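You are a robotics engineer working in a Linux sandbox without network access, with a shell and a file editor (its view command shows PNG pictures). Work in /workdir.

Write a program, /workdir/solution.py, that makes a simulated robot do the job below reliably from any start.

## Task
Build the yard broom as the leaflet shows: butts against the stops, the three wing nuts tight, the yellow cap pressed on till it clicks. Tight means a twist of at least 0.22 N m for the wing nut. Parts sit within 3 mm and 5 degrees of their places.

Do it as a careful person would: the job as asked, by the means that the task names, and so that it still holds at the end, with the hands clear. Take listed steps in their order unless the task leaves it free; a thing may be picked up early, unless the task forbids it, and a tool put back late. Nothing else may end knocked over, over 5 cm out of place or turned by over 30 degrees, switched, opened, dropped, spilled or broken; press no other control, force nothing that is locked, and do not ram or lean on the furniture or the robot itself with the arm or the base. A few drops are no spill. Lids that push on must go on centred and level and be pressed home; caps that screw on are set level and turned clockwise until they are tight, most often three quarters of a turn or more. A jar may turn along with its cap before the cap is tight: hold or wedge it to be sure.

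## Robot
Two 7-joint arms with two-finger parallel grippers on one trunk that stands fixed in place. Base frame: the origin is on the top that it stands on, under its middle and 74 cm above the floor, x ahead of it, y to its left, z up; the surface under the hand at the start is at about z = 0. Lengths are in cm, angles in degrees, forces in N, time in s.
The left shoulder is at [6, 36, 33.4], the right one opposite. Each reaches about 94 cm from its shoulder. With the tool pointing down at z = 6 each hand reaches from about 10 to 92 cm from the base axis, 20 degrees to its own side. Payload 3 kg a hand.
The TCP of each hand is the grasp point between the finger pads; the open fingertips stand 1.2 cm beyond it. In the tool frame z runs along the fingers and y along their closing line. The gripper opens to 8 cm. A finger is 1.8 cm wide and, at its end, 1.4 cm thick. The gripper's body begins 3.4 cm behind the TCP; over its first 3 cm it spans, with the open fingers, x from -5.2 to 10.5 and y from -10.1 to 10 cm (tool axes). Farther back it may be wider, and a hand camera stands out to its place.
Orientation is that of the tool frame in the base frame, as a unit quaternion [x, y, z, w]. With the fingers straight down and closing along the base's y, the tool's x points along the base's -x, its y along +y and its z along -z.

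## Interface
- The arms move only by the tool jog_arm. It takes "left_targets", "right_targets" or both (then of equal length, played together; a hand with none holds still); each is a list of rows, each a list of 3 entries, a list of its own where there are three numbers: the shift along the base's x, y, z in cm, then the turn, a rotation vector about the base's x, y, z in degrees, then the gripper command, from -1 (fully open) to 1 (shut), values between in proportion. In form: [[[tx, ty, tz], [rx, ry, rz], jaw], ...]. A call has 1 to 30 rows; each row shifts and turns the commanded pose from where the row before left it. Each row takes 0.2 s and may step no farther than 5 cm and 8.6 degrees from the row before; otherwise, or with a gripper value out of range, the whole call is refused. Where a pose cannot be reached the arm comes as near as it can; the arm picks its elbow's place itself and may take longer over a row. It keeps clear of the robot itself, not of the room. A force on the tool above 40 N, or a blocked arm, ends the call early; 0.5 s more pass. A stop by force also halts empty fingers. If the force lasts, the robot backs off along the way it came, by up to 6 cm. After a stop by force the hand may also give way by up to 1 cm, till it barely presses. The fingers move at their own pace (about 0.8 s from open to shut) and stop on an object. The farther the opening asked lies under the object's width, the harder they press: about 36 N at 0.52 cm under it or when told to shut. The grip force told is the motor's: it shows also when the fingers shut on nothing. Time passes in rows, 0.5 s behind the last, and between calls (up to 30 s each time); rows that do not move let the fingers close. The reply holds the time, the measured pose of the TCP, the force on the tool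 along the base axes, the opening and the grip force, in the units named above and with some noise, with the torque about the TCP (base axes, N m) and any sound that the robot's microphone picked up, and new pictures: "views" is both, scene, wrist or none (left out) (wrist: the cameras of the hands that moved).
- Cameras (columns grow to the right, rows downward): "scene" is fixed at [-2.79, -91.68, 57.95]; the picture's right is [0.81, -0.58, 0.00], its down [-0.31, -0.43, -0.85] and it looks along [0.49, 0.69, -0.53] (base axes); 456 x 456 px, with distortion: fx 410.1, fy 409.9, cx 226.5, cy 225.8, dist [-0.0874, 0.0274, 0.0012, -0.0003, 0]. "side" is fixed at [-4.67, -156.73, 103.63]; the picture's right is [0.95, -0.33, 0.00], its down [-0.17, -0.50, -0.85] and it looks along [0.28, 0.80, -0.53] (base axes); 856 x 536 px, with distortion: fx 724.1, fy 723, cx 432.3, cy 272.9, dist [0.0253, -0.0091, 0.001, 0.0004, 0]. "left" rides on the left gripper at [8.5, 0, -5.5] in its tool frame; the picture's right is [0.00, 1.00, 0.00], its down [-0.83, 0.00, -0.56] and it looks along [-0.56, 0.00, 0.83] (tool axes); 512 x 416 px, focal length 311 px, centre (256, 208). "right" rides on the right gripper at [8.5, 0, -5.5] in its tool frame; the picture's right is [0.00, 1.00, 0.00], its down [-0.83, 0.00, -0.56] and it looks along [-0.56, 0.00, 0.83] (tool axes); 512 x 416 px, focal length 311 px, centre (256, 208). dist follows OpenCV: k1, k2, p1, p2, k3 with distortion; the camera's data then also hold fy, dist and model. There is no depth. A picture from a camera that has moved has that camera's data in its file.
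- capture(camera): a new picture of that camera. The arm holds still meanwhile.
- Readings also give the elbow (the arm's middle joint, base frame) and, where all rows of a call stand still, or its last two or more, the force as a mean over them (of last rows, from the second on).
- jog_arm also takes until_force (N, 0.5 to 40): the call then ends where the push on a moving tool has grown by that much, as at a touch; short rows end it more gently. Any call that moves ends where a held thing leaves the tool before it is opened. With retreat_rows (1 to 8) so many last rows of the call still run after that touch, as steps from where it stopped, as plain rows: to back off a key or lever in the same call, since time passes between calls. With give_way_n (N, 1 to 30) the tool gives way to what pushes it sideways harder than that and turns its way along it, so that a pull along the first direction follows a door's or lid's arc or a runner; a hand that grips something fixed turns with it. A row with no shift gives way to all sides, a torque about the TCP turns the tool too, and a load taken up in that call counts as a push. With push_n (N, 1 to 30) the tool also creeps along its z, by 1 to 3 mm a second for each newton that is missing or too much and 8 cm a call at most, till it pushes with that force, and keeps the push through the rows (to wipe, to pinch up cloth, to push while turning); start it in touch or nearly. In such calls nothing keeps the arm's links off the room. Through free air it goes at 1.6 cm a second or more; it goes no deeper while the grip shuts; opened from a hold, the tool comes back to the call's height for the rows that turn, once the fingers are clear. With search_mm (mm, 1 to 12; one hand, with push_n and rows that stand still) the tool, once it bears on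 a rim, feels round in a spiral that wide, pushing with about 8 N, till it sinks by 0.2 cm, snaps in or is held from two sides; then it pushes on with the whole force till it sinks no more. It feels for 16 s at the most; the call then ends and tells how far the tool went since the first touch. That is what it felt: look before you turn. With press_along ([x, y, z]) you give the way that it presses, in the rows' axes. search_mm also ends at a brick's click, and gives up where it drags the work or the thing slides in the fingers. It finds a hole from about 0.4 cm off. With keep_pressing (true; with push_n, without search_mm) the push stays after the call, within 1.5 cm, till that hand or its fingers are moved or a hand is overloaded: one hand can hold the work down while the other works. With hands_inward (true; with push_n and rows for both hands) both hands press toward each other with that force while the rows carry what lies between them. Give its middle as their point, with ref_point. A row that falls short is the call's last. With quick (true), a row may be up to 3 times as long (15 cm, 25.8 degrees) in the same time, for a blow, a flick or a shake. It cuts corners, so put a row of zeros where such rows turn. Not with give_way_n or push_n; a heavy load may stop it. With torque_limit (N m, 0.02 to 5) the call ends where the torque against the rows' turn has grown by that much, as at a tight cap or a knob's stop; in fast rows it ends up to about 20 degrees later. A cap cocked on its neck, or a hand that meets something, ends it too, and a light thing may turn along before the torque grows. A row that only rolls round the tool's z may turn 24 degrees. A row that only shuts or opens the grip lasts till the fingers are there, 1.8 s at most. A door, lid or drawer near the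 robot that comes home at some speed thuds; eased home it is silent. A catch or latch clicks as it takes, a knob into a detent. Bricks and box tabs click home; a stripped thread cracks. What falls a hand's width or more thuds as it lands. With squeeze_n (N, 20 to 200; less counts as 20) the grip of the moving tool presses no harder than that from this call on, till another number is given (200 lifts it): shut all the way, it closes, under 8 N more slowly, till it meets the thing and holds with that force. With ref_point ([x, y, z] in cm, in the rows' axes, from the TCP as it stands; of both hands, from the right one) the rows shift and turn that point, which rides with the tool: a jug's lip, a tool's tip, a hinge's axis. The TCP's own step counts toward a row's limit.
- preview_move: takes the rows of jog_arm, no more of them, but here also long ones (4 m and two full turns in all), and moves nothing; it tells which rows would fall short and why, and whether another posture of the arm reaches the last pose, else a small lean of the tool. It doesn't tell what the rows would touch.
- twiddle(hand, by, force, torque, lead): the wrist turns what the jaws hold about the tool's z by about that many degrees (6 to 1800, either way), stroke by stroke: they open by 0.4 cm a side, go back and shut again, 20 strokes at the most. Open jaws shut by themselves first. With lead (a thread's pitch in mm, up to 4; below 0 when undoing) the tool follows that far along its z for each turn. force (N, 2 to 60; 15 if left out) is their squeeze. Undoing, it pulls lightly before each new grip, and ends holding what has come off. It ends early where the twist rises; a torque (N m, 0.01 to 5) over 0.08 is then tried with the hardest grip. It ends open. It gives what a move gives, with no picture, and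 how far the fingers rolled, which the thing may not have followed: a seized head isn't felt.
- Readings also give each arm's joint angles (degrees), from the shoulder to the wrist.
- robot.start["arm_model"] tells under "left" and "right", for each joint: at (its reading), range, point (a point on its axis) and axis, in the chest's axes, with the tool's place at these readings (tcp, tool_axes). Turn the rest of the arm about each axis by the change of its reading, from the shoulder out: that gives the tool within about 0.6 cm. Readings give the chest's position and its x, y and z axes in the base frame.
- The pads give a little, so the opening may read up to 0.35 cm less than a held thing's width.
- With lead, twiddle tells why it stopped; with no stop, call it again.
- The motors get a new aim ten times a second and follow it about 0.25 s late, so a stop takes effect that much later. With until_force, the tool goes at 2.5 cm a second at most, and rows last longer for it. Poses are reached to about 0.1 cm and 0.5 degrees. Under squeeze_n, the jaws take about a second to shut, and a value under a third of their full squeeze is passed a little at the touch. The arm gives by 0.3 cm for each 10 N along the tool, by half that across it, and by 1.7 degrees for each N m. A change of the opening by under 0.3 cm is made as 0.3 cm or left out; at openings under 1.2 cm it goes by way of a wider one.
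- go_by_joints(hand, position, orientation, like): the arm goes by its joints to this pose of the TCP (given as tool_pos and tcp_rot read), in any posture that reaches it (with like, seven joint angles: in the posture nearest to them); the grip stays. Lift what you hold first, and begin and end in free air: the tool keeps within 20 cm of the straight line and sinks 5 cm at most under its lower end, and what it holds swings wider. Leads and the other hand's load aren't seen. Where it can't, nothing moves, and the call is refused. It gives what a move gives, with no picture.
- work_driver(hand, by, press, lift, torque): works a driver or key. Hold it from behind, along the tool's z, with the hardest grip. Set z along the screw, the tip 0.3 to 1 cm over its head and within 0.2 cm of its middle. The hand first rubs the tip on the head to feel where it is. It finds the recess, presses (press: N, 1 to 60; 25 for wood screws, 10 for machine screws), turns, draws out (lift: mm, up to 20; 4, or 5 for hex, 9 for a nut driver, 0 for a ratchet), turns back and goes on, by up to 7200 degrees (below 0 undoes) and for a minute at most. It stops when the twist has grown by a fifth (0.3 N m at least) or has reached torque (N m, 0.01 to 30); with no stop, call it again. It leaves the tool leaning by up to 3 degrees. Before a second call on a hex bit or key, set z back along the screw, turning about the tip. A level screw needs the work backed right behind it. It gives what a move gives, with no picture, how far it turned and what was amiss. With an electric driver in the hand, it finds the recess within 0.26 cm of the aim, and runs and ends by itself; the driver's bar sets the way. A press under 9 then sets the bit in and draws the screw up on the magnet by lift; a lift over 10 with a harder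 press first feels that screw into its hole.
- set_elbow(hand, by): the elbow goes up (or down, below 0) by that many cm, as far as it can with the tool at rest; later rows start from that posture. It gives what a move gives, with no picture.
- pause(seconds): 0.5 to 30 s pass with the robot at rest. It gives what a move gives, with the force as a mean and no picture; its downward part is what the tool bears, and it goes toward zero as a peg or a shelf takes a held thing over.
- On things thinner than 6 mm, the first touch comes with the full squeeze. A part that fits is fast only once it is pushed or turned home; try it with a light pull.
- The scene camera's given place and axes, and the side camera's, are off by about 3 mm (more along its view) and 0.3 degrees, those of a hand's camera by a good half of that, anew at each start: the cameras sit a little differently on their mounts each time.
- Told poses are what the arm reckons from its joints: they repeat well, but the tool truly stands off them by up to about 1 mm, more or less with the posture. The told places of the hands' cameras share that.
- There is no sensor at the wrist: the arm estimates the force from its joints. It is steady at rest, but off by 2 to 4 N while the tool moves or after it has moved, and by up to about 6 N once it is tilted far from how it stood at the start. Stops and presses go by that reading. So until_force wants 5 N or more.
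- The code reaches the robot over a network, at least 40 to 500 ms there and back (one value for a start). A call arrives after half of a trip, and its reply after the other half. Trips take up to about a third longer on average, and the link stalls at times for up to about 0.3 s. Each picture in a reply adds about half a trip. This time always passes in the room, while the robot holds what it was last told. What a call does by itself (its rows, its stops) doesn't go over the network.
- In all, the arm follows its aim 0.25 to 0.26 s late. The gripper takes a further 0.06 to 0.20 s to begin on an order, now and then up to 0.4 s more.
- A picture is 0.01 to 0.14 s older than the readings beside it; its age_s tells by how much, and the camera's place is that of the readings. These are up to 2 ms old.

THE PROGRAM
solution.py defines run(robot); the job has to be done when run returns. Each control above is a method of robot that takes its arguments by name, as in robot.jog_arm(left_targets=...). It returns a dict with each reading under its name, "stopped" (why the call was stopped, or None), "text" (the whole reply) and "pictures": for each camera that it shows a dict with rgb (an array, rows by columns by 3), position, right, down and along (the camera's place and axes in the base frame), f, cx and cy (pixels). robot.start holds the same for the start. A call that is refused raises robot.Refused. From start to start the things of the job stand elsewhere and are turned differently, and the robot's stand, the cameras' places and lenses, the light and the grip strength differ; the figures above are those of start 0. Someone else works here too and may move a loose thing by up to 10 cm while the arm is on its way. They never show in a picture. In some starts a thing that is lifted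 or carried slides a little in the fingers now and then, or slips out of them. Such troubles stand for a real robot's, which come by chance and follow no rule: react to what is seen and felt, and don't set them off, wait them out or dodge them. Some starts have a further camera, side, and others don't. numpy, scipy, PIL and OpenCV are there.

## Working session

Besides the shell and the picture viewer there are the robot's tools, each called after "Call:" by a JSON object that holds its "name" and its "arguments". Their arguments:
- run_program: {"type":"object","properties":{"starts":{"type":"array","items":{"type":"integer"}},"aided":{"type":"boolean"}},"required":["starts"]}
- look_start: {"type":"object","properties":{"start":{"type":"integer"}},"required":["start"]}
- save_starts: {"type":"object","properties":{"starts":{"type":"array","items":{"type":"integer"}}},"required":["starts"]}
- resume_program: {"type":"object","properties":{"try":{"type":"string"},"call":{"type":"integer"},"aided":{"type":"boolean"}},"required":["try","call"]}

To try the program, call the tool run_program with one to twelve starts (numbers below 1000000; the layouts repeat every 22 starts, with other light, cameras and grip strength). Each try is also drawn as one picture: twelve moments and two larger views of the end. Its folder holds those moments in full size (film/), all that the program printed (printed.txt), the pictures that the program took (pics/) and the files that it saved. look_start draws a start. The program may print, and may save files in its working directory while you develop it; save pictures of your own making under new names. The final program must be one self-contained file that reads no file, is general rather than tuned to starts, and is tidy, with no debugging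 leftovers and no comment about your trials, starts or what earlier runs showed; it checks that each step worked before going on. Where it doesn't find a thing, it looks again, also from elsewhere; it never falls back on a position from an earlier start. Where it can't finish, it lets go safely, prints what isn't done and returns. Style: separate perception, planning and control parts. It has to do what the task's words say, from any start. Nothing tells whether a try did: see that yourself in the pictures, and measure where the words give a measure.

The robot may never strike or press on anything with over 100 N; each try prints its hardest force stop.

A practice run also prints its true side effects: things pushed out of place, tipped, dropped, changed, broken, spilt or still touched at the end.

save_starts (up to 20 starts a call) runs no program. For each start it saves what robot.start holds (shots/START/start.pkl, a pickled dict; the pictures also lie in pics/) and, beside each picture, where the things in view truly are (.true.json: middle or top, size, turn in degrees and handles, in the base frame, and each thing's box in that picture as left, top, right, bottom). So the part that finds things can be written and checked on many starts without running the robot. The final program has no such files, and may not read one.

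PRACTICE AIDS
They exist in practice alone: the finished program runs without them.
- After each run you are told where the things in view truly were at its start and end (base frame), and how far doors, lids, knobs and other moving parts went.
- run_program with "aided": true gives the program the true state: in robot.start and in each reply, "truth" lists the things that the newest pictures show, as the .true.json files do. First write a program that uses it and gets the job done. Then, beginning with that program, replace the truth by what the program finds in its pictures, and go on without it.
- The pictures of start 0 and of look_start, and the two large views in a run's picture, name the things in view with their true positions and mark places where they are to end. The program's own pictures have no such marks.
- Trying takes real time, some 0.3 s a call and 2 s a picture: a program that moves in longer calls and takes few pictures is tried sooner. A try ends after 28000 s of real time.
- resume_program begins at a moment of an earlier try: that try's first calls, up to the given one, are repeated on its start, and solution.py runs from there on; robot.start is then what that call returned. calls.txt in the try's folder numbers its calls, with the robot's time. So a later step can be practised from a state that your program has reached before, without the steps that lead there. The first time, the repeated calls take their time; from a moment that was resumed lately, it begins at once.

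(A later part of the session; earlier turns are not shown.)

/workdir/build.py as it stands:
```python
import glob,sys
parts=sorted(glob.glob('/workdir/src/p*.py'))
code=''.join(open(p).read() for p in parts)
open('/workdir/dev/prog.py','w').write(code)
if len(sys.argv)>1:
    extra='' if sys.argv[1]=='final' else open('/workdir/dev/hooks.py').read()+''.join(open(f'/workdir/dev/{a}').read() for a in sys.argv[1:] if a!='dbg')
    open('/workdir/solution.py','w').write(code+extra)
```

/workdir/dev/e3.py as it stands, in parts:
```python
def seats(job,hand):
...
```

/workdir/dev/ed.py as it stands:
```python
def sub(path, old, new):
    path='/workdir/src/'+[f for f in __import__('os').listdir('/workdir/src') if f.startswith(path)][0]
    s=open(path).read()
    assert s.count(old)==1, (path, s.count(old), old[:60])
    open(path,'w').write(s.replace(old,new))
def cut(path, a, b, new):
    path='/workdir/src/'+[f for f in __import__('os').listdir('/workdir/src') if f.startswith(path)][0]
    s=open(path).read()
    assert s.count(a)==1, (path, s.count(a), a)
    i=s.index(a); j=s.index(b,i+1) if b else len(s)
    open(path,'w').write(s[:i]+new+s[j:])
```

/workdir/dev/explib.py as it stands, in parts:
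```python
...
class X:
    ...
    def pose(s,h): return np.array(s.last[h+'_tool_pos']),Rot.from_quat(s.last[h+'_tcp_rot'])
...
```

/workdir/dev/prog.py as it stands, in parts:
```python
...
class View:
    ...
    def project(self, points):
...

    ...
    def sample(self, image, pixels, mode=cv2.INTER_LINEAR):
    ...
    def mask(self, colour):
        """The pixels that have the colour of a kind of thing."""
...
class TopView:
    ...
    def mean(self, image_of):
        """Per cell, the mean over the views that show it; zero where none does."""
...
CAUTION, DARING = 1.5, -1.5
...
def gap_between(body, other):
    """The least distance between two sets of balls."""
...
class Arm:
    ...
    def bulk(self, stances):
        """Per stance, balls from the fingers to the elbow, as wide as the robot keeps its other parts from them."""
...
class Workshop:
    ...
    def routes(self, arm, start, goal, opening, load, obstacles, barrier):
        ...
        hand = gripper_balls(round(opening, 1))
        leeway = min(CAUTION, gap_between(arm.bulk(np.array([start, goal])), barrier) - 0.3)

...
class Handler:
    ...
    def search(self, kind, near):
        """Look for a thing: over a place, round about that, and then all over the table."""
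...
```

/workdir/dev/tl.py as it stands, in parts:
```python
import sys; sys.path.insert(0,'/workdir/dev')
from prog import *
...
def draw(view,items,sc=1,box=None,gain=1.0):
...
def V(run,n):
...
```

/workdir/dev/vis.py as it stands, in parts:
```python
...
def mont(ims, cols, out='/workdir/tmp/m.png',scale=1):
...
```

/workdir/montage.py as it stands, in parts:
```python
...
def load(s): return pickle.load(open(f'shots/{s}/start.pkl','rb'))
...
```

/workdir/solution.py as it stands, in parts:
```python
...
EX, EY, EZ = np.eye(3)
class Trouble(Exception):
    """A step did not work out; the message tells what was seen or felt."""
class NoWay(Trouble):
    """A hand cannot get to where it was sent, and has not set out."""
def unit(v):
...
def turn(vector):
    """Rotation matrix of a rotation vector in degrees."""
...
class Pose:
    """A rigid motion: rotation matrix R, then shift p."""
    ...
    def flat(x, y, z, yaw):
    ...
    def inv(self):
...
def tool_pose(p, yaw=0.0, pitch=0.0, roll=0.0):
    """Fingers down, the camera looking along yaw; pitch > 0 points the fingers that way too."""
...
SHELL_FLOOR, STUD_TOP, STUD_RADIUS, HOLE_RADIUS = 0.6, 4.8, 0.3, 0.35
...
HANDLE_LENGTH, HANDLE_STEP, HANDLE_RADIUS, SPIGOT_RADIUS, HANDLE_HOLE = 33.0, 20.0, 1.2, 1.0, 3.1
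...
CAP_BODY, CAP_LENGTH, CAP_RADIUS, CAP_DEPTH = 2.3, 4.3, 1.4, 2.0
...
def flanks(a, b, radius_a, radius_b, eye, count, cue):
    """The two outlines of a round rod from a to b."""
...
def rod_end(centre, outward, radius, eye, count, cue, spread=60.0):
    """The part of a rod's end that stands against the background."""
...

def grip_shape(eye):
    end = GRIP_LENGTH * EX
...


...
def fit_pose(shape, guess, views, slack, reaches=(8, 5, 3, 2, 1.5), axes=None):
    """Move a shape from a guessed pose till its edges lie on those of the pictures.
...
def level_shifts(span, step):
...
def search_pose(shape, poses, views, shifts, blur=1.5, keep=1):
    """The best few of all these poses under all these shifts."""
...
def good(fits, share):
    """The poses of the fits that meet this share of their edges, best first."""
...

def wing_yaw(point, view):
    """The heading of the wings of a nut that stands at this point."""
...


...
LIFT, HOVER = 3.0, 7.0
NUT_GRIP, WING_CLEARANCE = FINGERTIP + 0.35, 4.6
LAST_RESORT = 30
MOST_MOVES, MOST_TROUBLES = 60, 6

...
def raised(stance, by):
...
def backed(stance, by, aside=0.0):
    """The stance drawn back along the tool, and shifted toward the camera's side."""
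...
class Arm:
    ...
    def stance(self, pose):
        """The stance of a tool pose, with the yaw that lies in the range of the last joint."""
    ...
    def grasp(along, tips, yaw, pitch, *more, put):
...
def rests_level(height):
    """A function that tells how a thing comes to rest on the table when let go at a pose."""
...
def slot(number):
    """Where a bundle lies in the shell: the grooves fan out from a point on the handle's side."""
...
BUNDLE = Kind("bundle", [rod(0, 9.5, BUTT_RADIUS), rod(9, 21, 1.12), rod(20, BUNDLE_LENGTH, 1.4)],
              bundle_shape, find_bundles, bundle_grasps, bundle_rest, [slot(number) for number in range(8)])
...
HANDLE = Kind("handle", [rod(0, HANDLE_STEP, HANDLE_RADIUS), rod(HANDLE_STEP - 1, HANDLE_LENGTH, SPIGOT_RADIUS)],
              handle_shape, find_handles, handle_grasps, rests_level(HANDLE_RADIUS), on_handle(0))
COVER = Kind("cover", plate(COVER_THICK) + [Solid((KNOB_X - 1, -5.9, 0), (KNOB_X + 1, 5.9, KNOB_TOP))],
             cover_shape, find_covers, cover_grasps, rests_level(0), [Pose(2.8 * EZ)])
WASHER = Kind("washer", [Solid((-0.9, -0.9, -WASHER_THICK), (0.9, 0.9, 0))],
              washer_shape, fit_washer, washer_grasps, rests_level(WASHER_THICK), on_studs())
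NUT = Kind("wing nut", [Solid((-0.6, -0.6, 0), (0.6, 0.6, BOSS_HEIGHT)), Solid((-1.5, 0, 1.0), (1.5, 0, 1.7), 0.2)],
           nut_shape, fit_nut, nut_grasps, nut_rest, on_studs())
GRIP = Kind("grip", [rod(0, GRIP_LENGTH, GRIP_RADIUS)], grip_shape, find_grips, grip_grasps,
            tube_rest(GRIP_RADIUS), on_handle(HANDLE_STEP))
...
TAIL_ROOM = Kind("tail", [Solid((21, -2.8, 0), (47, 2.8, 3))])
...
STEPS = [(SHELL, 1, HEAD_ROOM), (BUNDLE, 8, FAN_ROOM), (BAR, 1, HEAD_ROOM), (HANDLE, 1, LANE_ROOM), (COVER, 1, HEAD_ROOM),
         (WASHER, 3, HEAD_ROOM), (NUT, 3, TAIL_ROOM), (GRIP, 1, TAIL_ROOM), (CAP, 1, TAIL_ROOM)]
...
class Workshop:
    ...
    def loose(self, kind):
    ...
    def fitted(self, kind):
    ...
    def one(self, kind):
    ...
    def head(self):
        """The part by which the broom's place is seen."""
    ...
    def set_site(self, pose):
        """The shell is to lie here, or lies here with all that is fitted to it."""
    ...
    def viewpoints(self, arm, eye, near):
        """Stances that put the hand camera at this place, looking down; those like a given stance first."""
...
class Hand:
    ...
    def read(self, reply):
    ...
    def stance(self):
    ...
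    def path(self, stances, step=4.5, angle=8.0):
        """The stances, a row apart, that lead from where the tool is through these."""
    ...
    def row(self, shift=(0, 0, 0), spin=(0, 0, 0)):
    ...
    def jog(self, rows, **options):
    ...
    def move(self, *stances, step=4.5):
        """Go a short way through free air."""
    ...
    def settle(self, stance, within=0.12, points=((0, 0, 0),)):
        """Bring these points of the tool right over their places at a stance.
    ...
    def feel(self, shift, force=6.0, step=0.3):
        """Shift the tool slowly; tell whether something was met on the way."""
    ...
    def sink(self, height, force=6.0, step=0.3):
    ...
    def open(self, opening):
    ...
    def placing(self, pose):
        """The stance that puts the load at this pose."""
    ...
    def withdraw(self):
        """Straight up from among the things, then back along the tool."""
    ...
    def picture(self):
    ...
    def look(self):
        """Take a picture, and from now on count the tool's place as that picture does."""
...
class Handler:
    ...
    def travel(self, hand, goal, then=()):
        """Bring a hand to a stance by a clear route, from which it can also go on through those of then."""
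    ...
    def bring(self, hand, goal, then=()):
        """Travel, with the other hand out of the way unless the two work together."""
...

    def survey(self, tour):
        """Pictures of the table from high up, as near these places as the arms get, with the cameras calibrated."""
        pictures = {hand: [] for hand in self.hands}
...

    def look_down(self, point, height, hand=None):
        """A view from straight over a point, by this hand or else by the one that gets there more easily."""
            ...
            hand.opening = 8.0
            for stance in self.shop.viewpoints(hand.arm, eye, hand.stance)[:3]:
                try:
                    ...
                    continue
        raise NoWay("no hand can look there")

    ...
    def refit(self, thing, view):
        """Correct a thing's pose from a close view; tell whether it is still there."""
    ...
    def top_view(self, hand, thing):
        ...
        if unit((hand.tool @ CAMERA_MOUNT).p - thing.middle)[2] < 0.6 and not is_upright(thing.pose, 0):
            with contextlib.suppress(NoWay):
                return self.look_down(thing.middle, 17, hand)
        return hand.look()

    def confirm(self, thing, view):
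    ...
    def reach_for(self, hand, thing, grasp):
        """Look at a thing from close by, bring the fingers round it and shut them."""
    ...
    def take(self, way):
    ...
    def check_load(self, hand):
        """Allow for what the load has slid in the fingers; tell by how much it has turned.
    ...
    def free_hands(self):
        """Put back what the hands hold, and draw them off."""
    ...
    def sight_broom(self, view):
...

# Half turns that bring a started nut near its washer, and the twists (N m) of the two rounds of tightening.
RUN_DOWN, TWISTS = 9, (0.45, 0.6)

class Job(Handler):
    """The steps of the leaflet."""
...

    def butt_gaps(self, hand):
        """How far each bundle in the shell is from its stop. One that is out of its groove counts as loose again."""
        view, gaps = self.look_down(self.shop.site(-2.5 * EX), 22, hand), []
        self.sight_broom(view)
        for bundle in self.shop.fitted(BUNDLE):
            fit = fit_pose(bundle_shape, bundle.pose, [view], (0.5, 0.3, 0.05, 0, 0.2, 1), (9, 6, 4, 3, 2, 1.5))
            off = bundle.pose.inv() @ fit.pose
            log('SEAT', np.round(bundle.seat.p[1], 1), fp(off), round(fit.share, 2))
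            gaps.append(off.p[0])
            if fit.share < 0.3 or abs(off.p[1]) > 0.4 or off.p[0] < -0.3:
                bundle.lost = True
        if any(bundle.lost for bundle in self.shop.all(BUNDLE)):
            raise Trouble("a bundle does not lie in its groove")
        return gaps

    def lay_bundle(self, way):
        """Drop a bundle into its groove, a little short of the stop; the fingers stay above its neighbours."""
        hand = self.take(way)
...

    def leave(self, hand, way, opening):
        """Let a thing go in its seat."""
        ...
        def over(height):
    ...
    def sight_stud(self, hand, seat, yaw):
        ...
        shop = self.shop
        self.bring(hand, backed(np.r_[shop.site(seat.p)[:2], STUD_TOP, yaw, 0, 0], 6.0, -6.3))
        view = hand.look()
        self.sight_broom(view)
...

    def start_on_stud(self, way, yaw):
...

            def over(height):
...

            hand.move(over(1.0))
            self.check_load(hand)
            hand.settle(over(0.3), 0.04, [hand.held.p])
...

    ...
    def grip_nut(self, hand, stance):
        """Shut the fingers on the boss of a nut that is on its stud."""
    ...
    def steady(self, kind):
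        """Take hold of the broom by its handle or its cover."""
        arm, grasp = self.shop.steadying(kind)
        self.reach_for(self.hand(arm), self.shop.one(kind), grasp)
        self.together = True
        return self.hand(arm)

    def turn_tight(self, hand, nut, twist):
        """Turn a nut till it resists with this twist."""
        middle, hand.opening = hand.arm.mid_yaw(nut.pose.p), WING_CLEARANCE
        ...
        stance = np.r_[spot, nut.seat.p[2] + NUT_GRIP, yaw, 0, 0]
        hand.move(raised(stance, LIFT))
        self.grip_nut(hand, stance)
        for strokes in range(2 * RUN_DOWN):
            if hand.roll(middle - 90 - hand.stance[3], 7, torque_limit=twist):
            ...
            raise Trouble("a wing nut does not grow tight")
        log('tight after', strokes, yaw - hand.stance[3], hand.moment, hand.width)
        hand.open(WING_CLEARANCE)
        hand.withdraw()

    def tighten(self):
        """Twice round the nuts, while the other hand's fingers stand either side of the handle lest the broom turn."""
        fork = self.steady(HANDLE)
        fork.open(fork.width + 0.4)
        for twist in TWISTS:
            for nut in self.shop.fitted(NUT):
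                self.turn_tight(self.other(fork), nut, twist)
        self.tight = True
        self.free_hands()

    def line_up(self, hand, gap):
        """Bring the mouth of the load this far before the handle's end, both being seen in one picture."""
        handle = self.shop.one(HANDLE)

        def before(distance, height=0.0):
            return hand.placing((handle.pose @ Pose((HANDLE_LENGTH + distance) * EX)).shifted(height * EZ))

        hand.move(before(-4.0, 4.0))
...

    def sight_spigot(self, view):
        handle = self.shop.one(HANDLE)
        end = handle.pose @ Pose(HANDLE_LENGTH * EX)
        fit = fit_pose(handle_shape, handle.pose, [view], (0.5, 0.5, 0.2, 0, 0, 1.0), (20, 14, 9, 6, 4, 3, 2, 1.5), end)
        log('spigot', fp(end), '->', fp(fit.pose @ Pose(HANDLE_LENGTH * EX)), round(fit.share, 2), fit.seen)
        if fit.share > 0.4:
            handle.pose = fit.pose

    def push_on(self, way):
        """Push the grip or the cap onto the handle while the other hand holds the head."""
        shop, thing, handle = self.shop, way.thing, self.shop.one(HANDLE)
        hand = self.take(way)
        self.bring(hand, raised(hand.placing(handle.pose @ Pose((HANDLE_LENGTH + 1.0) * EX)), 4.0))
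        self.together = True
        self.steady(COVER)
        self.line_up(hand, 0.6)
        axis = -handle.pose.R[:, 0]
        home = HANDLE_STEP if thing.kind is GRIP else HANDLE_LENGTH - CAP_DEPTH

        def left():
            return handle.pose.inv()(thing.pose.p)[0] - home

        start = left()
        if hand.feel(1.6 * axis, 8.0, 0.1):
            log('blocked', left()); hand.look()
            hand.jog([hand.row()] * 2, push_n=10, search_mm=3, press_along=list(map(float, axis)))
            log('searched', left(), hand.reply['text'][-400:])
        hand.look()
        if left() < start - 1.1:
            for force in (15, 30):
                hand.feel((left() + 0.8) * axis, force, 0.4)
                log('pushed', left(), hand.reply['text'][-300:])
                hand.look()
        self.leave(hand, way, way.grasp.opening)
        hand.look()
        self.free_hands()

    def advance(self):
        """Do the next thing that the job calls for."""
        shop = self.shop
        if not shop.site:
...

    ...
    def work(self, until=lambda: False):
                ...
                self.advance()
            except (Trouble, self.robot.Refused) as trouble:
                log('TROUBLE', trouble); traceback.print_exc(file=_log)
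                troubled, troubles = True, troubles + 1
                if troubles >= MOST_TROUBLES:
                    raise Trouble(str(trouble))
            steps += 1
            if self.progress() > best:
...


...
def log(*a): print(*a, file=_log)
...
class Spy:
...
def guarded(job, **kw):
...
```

```bash
cd /workdir; cat > tmp/ed1.py <<'E'
import sys; sys.path.insert(0,'/workdir/dev')
from ed import *
sub('p10','''def grip_shape(eye):''','''def spigot_shape(eye):
    """The end of the handle, which the grip leaves bare."""
    start, end = (HANDLE_LENGTH - CAP_DEPTH + 0.2) * EX, HANDLE_LENGTH * EX
    return flanks(start, end, SPIGOT_RADIUS, SPIGOT_RADIUS, eye, 14, "warm") + [rod_end(end, EX, SPIGOT_RADIUS, eye, 14, "warm")]


def grip_shape(eye):''')
sub('p30','''def wing_yaw(point, view):''','''def groove_offset(pose, view):
    """How a bundle lies, in the axes of its pose against the stop; None if it does not show in that groove."""
    fits = [fit_pose(bundle_shape, pose @ Pose(gap * EX), [view], (0.5, 0.3, 0.05, 0, 0.2, 1), (9, 6, 4, 3, 2, 1.5))
            for gap in (0, 0.3, 0.7)]
    offsets = [pose.inv()(found.p) for found in good(fits, 0.3)]
    return next((offset for offset in offsets if abs(offset[1]) < 0.4 and offset[0] > -0.3), None)


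def fit_spigot(handle, view):
    """The best fit of the handle, which can have swung about its stud, to a view of its end."""
    guesses = search_pose(spigot_shape, [handle], [view], level_shifts(1.5, 0.05) @ handle.R.T * (1, 1, 0), 2.0)
    end = fit_pose(spigot_shape, guesses[0], [view], (0.3, 0.3, 0.15, 0, 0, 0), (9, 6, 4, 3, 2, 1.5))
    tip, along = end.pose(HANDLE_LENGTH * EX), unit(end.pose(HANDLE_LENGTH * EX) - handle.p)
    return end._replace(pose=Pose(tip, turn(np.degrees(np.cross(handle.R[:, 0], along))) @ handle.R) @ Pose(-HANDLE_LENGTH * EX))


def wing_yaw(point, view):''')
sub('p40','''leeway = min(CAUTION, gap_between(arm.bulk(np.array([start, goal])), barrier) - 0.3)''',
 '''first_gap, last_gap = (gap_between(arm.bulk(end), barrier) - 0.3 for end in (start, goal))
        leeway = min(CAUTION, first_gap, max(last_gap, DARING - 1.0))''')
sub('p40','MOST_MOVES, MOST_TROUBLES = 60, 6','MOST_MOVES, MOST_TROUBLES = 60, 10')
cut('p60','    def survey(self, tour):','        """Pictures of the table','''    def bring_to_any(self, hand, goals):
        for goal in goals:
            with contextlib.suppress(NoWay):
                return self.bring(hand, goal)
        raise NoWay(f"the {hand.side} hand has no clear way")

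    def survey(self, tour):
''')
cut('p60','''            for stance in self.shop.viewpoints(hand.arm''','''        raise NoWay("no hand can look''','''            with contextlib.suppress(NoWay):
                self.bring_to_any(hand, self.shop.viewpoints(hand.arm, eye, hand.stance)[:3])
                return hand.look()
''')
cut('p70','    def butt_gaps(self, hand):','    def lay_bundle(','''    def butt_gaps(self, hand):
        """How far each bundle in the shell is from its stop. One that two looks miss in its groove counts as lost."""
        astray, gaps = self.shop.fitted(BUNDLE), []
        for x, height in ((-2.5, 22), (-5, 19)):
            view = self.look_down(self.shop.site(x * EX), height, hand)
            self.sight_broom(view)
            offsets = {bundle: groove_offset(bundle.pose, view) for bundle in astray}
            log('SEATS', [None if o is None else o[:2].round(2).tolist() for o in offsets.values()])
            gaps += [offset[0] for offset in offsets.values() if offset is not None]
            astray = [bundle for bundle in astray if offsets[bundle] is None]
            if not astray:
                return gaps
        for bundle in astray:
            bundle.lost = True
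        raise Trouble("a bundle does not lie in its groove")

''')
sub('p70','''        self.bring(hand, backed(np.r_[shop.site(seat.p)[:2], STUD_TOP, yaw, 0, 0], 6.0, -6.3))
''','''        self.bring_to_any(hand, [backed(np.r_[shop.site(seat.p)[:2], STUD_TOP, yaw + spin, 0, 0], 6.0, -6.3)
                                 for spin in (0, -45, 45, -90, -135, -180)])
''')
sub('p70','''            hand.move(over(1.0))
''','''            hand.move(raised(over(1.0), 2.0), over(1.0))
''')
sub('p70','RUN_DOWN, TWISTS = 9, (0.45, 0.6)','RUN_DOWN, TWISTS = 9, (0.45, 0.6, 0.6, 0.6)')
sub('p70','of the two rounds of','of the rounds of')
sub('p70','"""Turn a nut till it resists with this twist."""','"""Turn a nut till it resists with this twist; tell how far the hand turned for that."""')
sub('p70','''        hand.move(raised(stance, LIFT))
        self.grip_nut(hand, stance)
        for strokes''','''        self.travel(hand, raised(stance, LIFT + 1), [stance])
        self.grip_nut(hand, stance)
        for strokes''')
cut('p70','''        log('tight after''','    def line_up','''        log('tight after', strokes, yaw - hand.stance[3], hand.moment, hand.width)
        turned = yaw - hand.stance[3] + 180 * strokes
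        hand.open(WING_CLEARANCE)
        hand.withdraw()
        return turned

    def tighten(self):
        """Go round the nuts till none gives, the other hand's fingers either side of the handle lest the broom turn.

        The fingers slip round a tight nut by some 35 degrees, till they meet its wings.
        """
        fork = self.steady(HANDLE)
        fork.open(fork.width + 0.4)
        for twist in TWISTS:
            turned = max([self.turn_tight(self.other(fork), nut, twist) for nut in self.shop.fitted(NUT)])
            if twist > TWISTS[0] and turned < 70:
                self.tight = True
                return self.free_hands()
        raise Trouble("the wing nuts do not stay tight")

''')
cut('p70','    def line_up','    def advance(','''    def sight_spigot(self, view):
        handle = self.shop.one(HANDLE)
        fit = fit_spigot(handle.pose, view)
        log('spigot', fp(handle.pose @ Pose(HANDLE_LENGTH * EX)), '->', fp(fit.pose @ Pose(HANDLE_LENGTH * EX)), round(fit.share, 2), fit.seen)
        if fit.share > 0.4:
            handle.pose = fit.pose
        return fit.share > 0.4

    def before_spigot(self, hand, distance, height=0.0):
        """The stance that holds the load in line with the handle, its mouth this far from the handle's end."""
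        handle = self.shop.one(HANDLE).pose
        tilt = turn(np.degrees(np.cross(hand.load.pose.R[:, 0], handle.R[:, 0])))
        level_tool = tool_pose((0, 0, 0), handle.yaw) @ tool_pose((0, 0, 0)).inv() @ hand.grasp.tool @ hand.held
        tilt = turn(np.degrees(np.cross(level_tool.R[:, 0], handle.R[:, 0])))
        return hand.placing(Pose(handle((HANDLE_LENGTH + distance) * EX) + height * EZ, tilt @ level_tool.R))

    def line_up(self, hand):
        """Bring the mouth of the load just before the handle's end, both being seen in one picture."""
        handle, gap = self.shop.one(HANDLE), 0.6
        hand.move(self.before_spigot(hand, 1.2, 3.5))
        self.sight_spigot(hand.look())
        self.check_load(hand)
        for _ in range(3):
            hand.settle(self.before_spigot(hand, gap, 0.6), 0.06, [hand.held.p])
            hand.sink(self.before_spigot(hand, gap)[2])
            self.sight_spigot(hand.look())
            self.check_load(hand)
            log('mouth', fp(handle.pose.inv() @ hand.load.pose))
            if np.linalg.norm(handle.pose.inv()(hand.load.pose.p)[1:]) < 0.08:
                break

    def push_on(self, way):
        """Push the grip or the cap onto the handle while the other hand holds the head."""
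        shop, thing, handle = self.shop, way.thing, self.shop.one(HANDLE)
        hand = self.take(way)
        self.bring(hand, self.before_spigot(hand, 1.2, 4.0))
        self.together = True
        self.steady(COVER)
        home = thing.kind.seats[0].p[0] - HANDLE.seats[0].p[0]

        def left():
            return handle.pose.inv()(thing.pose.p)[0] - home

        for attempt in range(3):
            self.line_up(hand)
            axis, start = -handle.pose.R[:, 0], left()
            if hand.feel(1.5 * axis, 8.0, 0.1):
                log('blocked', start - left(), hand.reply['text'][-300:]); hand.look()
            if left() > start - 1.0:
                hand.jog([hand.row()] * 2, push_n=12, search_mm=3, press_along=list(map(float, axis)))
                log('searched', start - left(), hand.reply['text'][-400:]); hand.look()
            if left() < start - 1.0:
                break
            hand.move(hand.stance + np.r_[-2.0 * axis, 0, 0, 0])
        else:
            raise Trouble("does not start")
        for force in (10, 18, 26, 34):
            hand.feel((left() + 1.0) * axis, force, 0.45 if thing.kind is GRIP else 0.1)
            log('pushed', force, left(), hand.force, self.other(hand).force, hand.reply['text'][-200:])
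            self.check_load(hand)
            log('left', left())
        self.leave(hand, way, way.grasp.opening)
        self.refit(thing, hand.look())
        self.free_hands()
        view = self.look_down(handle.pose(30 * EX), 17, hand)
        self.sight_spigot(view)
        self.refit(thing, view)
        log('end', fp(handle.pose.inv() @ thing.pose))

''')
sub('p70','''        tilt = turn(np.degrees(np.cross(hand.load.pose.R[:, 0], handle.R[:, 0])))
        level_tool = tool_pose((0, 0, 0), handle.yaw) @ tool_pose((0, 0, 0)).inv() @ hand.grasp.tool @ hand.held
        tilt = turn(np.degrees(np.cross(level_tool.R[:, 0], handle.R[:, 0])))
        return hand.placing(Pose(handle((HANDLE_LENGTH + distance) * EX) + height * EZ, tilt @ level_tool.R))
''','''        axes = tool_pose((0, 0, 0), handle.yaw).R @ hand.held.R
        axes = turn(np.degrees(np.cross(axes[:, 0], handle.R[:, 0]))) @ axes
        return hand.placing(Pose(handle((HANDLE_LENGTH + distance) * EX) + height * EZ, axes))
''')
sub('p70','''        self.reach_for(self.hand(arm), self.shop.one(kind), grasp)
''','''        self.reach_for(self.hand(arm), self.shop.one(kind), grasp)
        if kind is COVER:
            self.shop.set_site(rests_level(0)(self.shop.one(COVER).pose))
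''')
cut('p70','''            except (Trouble, self.robot.Refused) as trouble:''','            steps += 1','''            except (Trouble, self.robot.Refused) as trouble:
                log('TROUBLE', trouble); traceback.print_exc(file=_log)
                troubled, troubles = True, troubles + 1
                if troubles >= MOST_TROUBLES:
                    raise Trouble(str(trouble))
''')
E
python3 tmp/ed1.py; cat > dev/x2.py <<'E'
def run(robot):
    job = Job(Spy(robot)); shop = job.shop
    guarded(job, until=lambda: shop.site and not shop.loose(WASHER))
    if not shop.site or shop.loose(WASHER): return
    NUT.seats[:] = NUT.seats[12:]; STEPS[6] = (NUT, 1, TAIL_ROOM)
    guarded(job, until=lambda: shop.fitted(NUT))
    if not shop.fitted(NUT): return
    other = NUT._replace(name='wing nut ')
    KINDS[other.name] = other
    for t in shop.loose(NUT):
        t.kind = other; shop.parts.remove(t); shop.fixtures.append(t)
    guarded(job)
E
python3 build.py x2.py; python3 -c "
import ast;ast.parse(open('solution.py').read())"; python3 - <<'E'
import sys; sys.path.insert(0,'/workdir/dev')
from tl import *
v=V('033_start12',493); site=Pose.flat(33.97,7.95,0,50.2)
print([groove_offset(site@slot(n),v) for n in range(8)])
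E
```

```text
[array([ 0.09 , -0.168,  0.001]), array([ 0.23 , -0.101, -0.001]), array([ 0.288, -0.077,  0.   ]), array([ 0.194, -0.076,  0.003]), array([0.381, 0.053, 0.003]), array([ 0.311, -0.011,  0.001]), array([ 1.001, -0.055, -0.   ]), array([ 0.964,  0.092, -0.   ])]
```

```bash
cd /workdir; python3 - <<'E'
import sys; sys.path.insert(0,'/workdir/dev')
from tl import *
v=V('033_start12',493); site=Pose.flat(33.97,7.95,0,50.2)
for n in (5,6,7):
    pose=site@slot(n)
    fits = [fit_pose(bundle_shape, pose @ Pose(gap * EX), [v], (0.5, 0.3, 0.05, 0, 0.2, 1), (9, 6, 4, 3, 2, 1.5)) for gap in (0, 0.3, 0.7)]
    print(n,[(pose.inv()(x.pose.p)[0].round(2),round(x.share,2),x.seen) for x in fits])
mont([draw(v,[(bundle_shape,site@slot(n)) for n in range(8)],2)],1)
E
```

```text
5 [(np.float64(0.31), 0.8, 80), (np.float64(0.31), 0.8, 80), (np.float64(0.31), 0.81, 80)]
6 [(np.float64(-0.5), 0.75, 81), (np.float64(1.0), 0.82, 77), (np.float64(1.0), 0.82, 77)]
7 [(np.float64(-0.49), 0.74, 81), (np.float64(0.96), 0.74, 77), (np.float64(0.96), 0.75, 77)]
```

View /workdir/tmp/m.png

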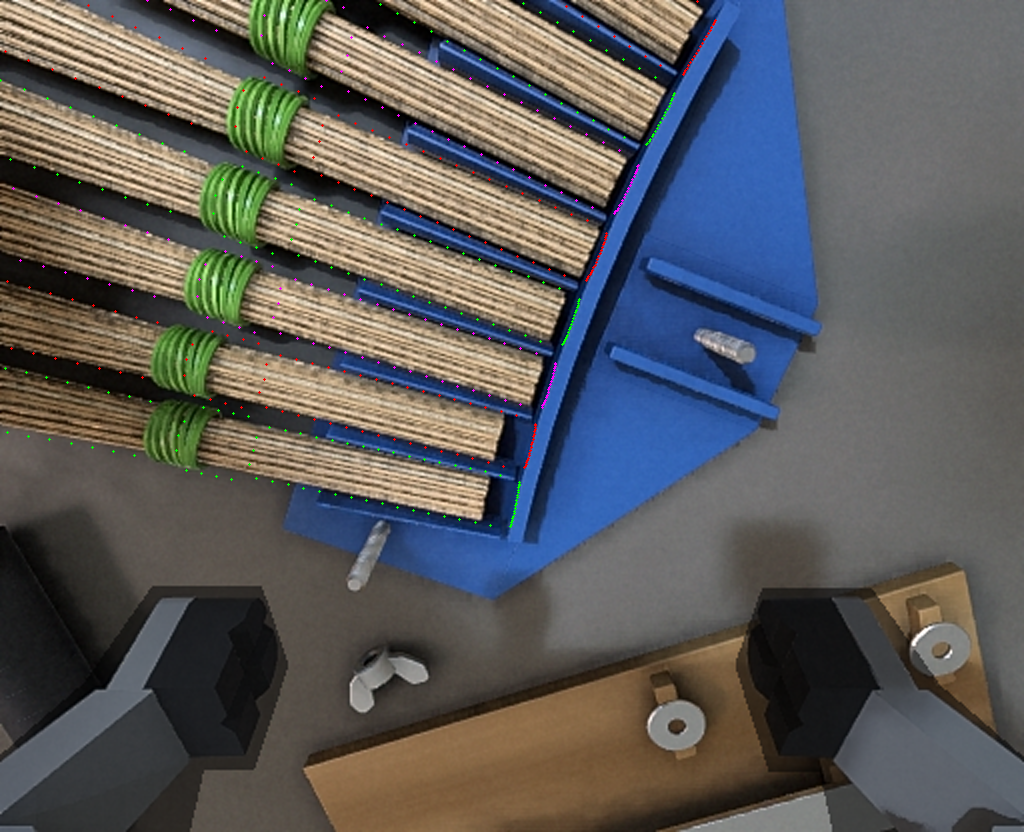

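```bash
cd /workdir; cat > tmp/ed1.py <<'E'
import sys; sys.path.insert(0,'/workdir/dev')
from ed import *
cut('p30','def groove_offset(pose, view):','def fit_spigot(','''def butt_gap(pose, view):
    """How far a bundle lies from this pose against the stop; None if it does not show in that groove."""
    gaps = np.arange(-2.0, 5.0, 0.05)
    ridge = pose([[(x, y, 0.8) for y in (-0.3, 0, 0.3)] for x in gaps])
    wood = view.sample(np.float32(view.mask("warm")), view.project(ridge)).mean(1)
    butt = gaps[np.argmax(np.cumsum((wood - 0.5)[::-1])[::-1])]
    fit = fit_pose(bundle_shape, pose @ Pose(butt * EX), [view], (0.2, 0.3, 0.05, 0, 0.2, 1), (6, 4, 3, 2, 1.5))
    gap, aside, _ = pose.inv()(fit.pose.p)
    return gap if fit.share > 0.3 and abs(aside) < 0.4 and -0.3 < gap < 4.0 else None


''')
cut('p70','''            offsets = {bundle: groove_offset''','''        for bundle in astray:
            bundle.lost''','''            gaps.update({bundle: butt_gap(bundle.pose, view) for bundle in astray})
            log('SEATS', [None if o is None else round(float(o), 2) for o in gaps.values()])
            astray = [bundle for bundle in astray if gaps[bundle] is None]
            if not astray:
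                return list(gaps.values())
''')
sub('p70','self.shop.fitted(BUNDLE), []','self.shop.fitted(BUNDLE), {}')
E
python3 tmp/ed1.py; python3 build.py x2.py; cat > tmp/e5.py <<'E'
import sys,re; sys.path.insert(0,'/workdir/dev')
from tl import *
for run in ('033_start12','033_start3','033_start2'):
    lines=open(f'/workdir/runs/{run}/log.txt').read().split('\n'); k=0
    for i,l in enumerate(lines):
        if l.startswith('refit shell') and lines[i+1].startswith('SEAT') and lines[i+7].startswith('SEAT'):
            n=int(re.search(r'#(\d+)',lines[i-1]).group(1)); m=re.search(r'-> \(([\d.-]+),([\d.-]+),[\d.-]+ y([\d.-]+)',l); site=Pose.flat(float(m[1]),float(m[2]),0,float(m[3]))
            v=V(run,n); old={}
            for q in lines[i+1:i+9]:
                if q.startswith('SEAT'): old[float(q.split()[1])]=q.split('(')[1].split(',')[0]
            print(run,n,[(None if g is None else round(float(g),2),old.get(round(slot(j).p[1],1))) for j in range(8) for g in [butt_gap(site@slot(j),v)]])
E
python3 tmp/e5.py
```

```text
033_start12 429 [(0.36, '0.35'), (0.19, '0.18'), (0.29, '0.28'), (0.17, '0.16'), (0.34, '0.34'), (0.29, '0.29'), (0.98, '0.24'), (None, None)]
033_start12 483 [(0.36, '0.35'), (0.19, '0.18'), (0.29, '0.28'), (0.16, '0.16'), (0.34, '0.34'), (0.29, '0.29'), (0.97, '0.22'), (0.95, '0.21')]
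033_start12 493 [(0.39, '0.09'), (0.24, '0.23'), (0.29, '0.28'), (0.19, '0.19'), (0.38, '0.37'), (0.31, '0.30'), (1.0, '-0.51'), (0.97, '0.14')]
033_start3 399 [(0.89, '0.12'), (1.02, '0.11'), (0.91, '0.12'), (0.91, '0.13'), (1.03, '0.12'), (0.83, '0.12'), (0.84, '0.13'), (None, None)]
033_start3 421 [(0.89, '0.11'), (1.04, '0.12'), (0.94, '0.12'), (0.94, '0.13'), (1.03, '0.13'), (0.84, '0.14'), (0.87, '0.15'), (0.84, '0.15')]
033_start3 428 [(0.85, '0.11'), (0.98, '0.12'), (0.92, '0.12'), (0.93, '0.13'), (1.04, '0.12'), (0.85, '0.13'), (0.88, '0.13'), (0.86, '0.16')]
033_start3 440 [(0.37, '0.37'), (0.54, '0.11'), (0.46, '0.46'), (0.45, '0.45'), (0.58, '0.58'), (0.4, '0.40'), (0.41, '0.41'), (0.36, '0.36')]
033_start3 452 [(0.02, '0.01'), (0.0, '0.00'), (-0.01, '-0.01'), (-0.01, '-0.01'), (-0.01, '-0.01'), (-0.01, '-0.02'), (-0.02, '-0.02'), (-0.0, '-0.00')]
033_start2 449 [(0.67, '0.10'), (0.34, '0.35'), (0.09, '0.09'), (0.28, '0.28'), (0.43, '0.43'), (0.4, '0.40'), (0.41, '0.41'), (None, None)]
033_start2 491 [(0.71, '0.10'), (0.38, '0.37'), (0.11, '0.10'), (0.31, '0.30'), (0.44, '0.43'), (0.41, '0.40'), (0.42, '0.42'), (0.4, '0.40')]
033_start2 504 [(0.65, '0.09'), (0.31, '0.31'), (0.1, '0.10'), (0.25, '0.25'), (0.39, '0.39'), (0.35, '0.35'), (0.37, '0.37'), (0.36, '0.36')]
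033_start2 516 [(0.15, '0.14'), (0.08, '0.08'), (0.05, '0.05'), (0.02, '0.01'), (0.0, '-0.01'), (-0.01, '-0.02'), (-0.0, '-0.01'), (0.0, '-0.01')]
```

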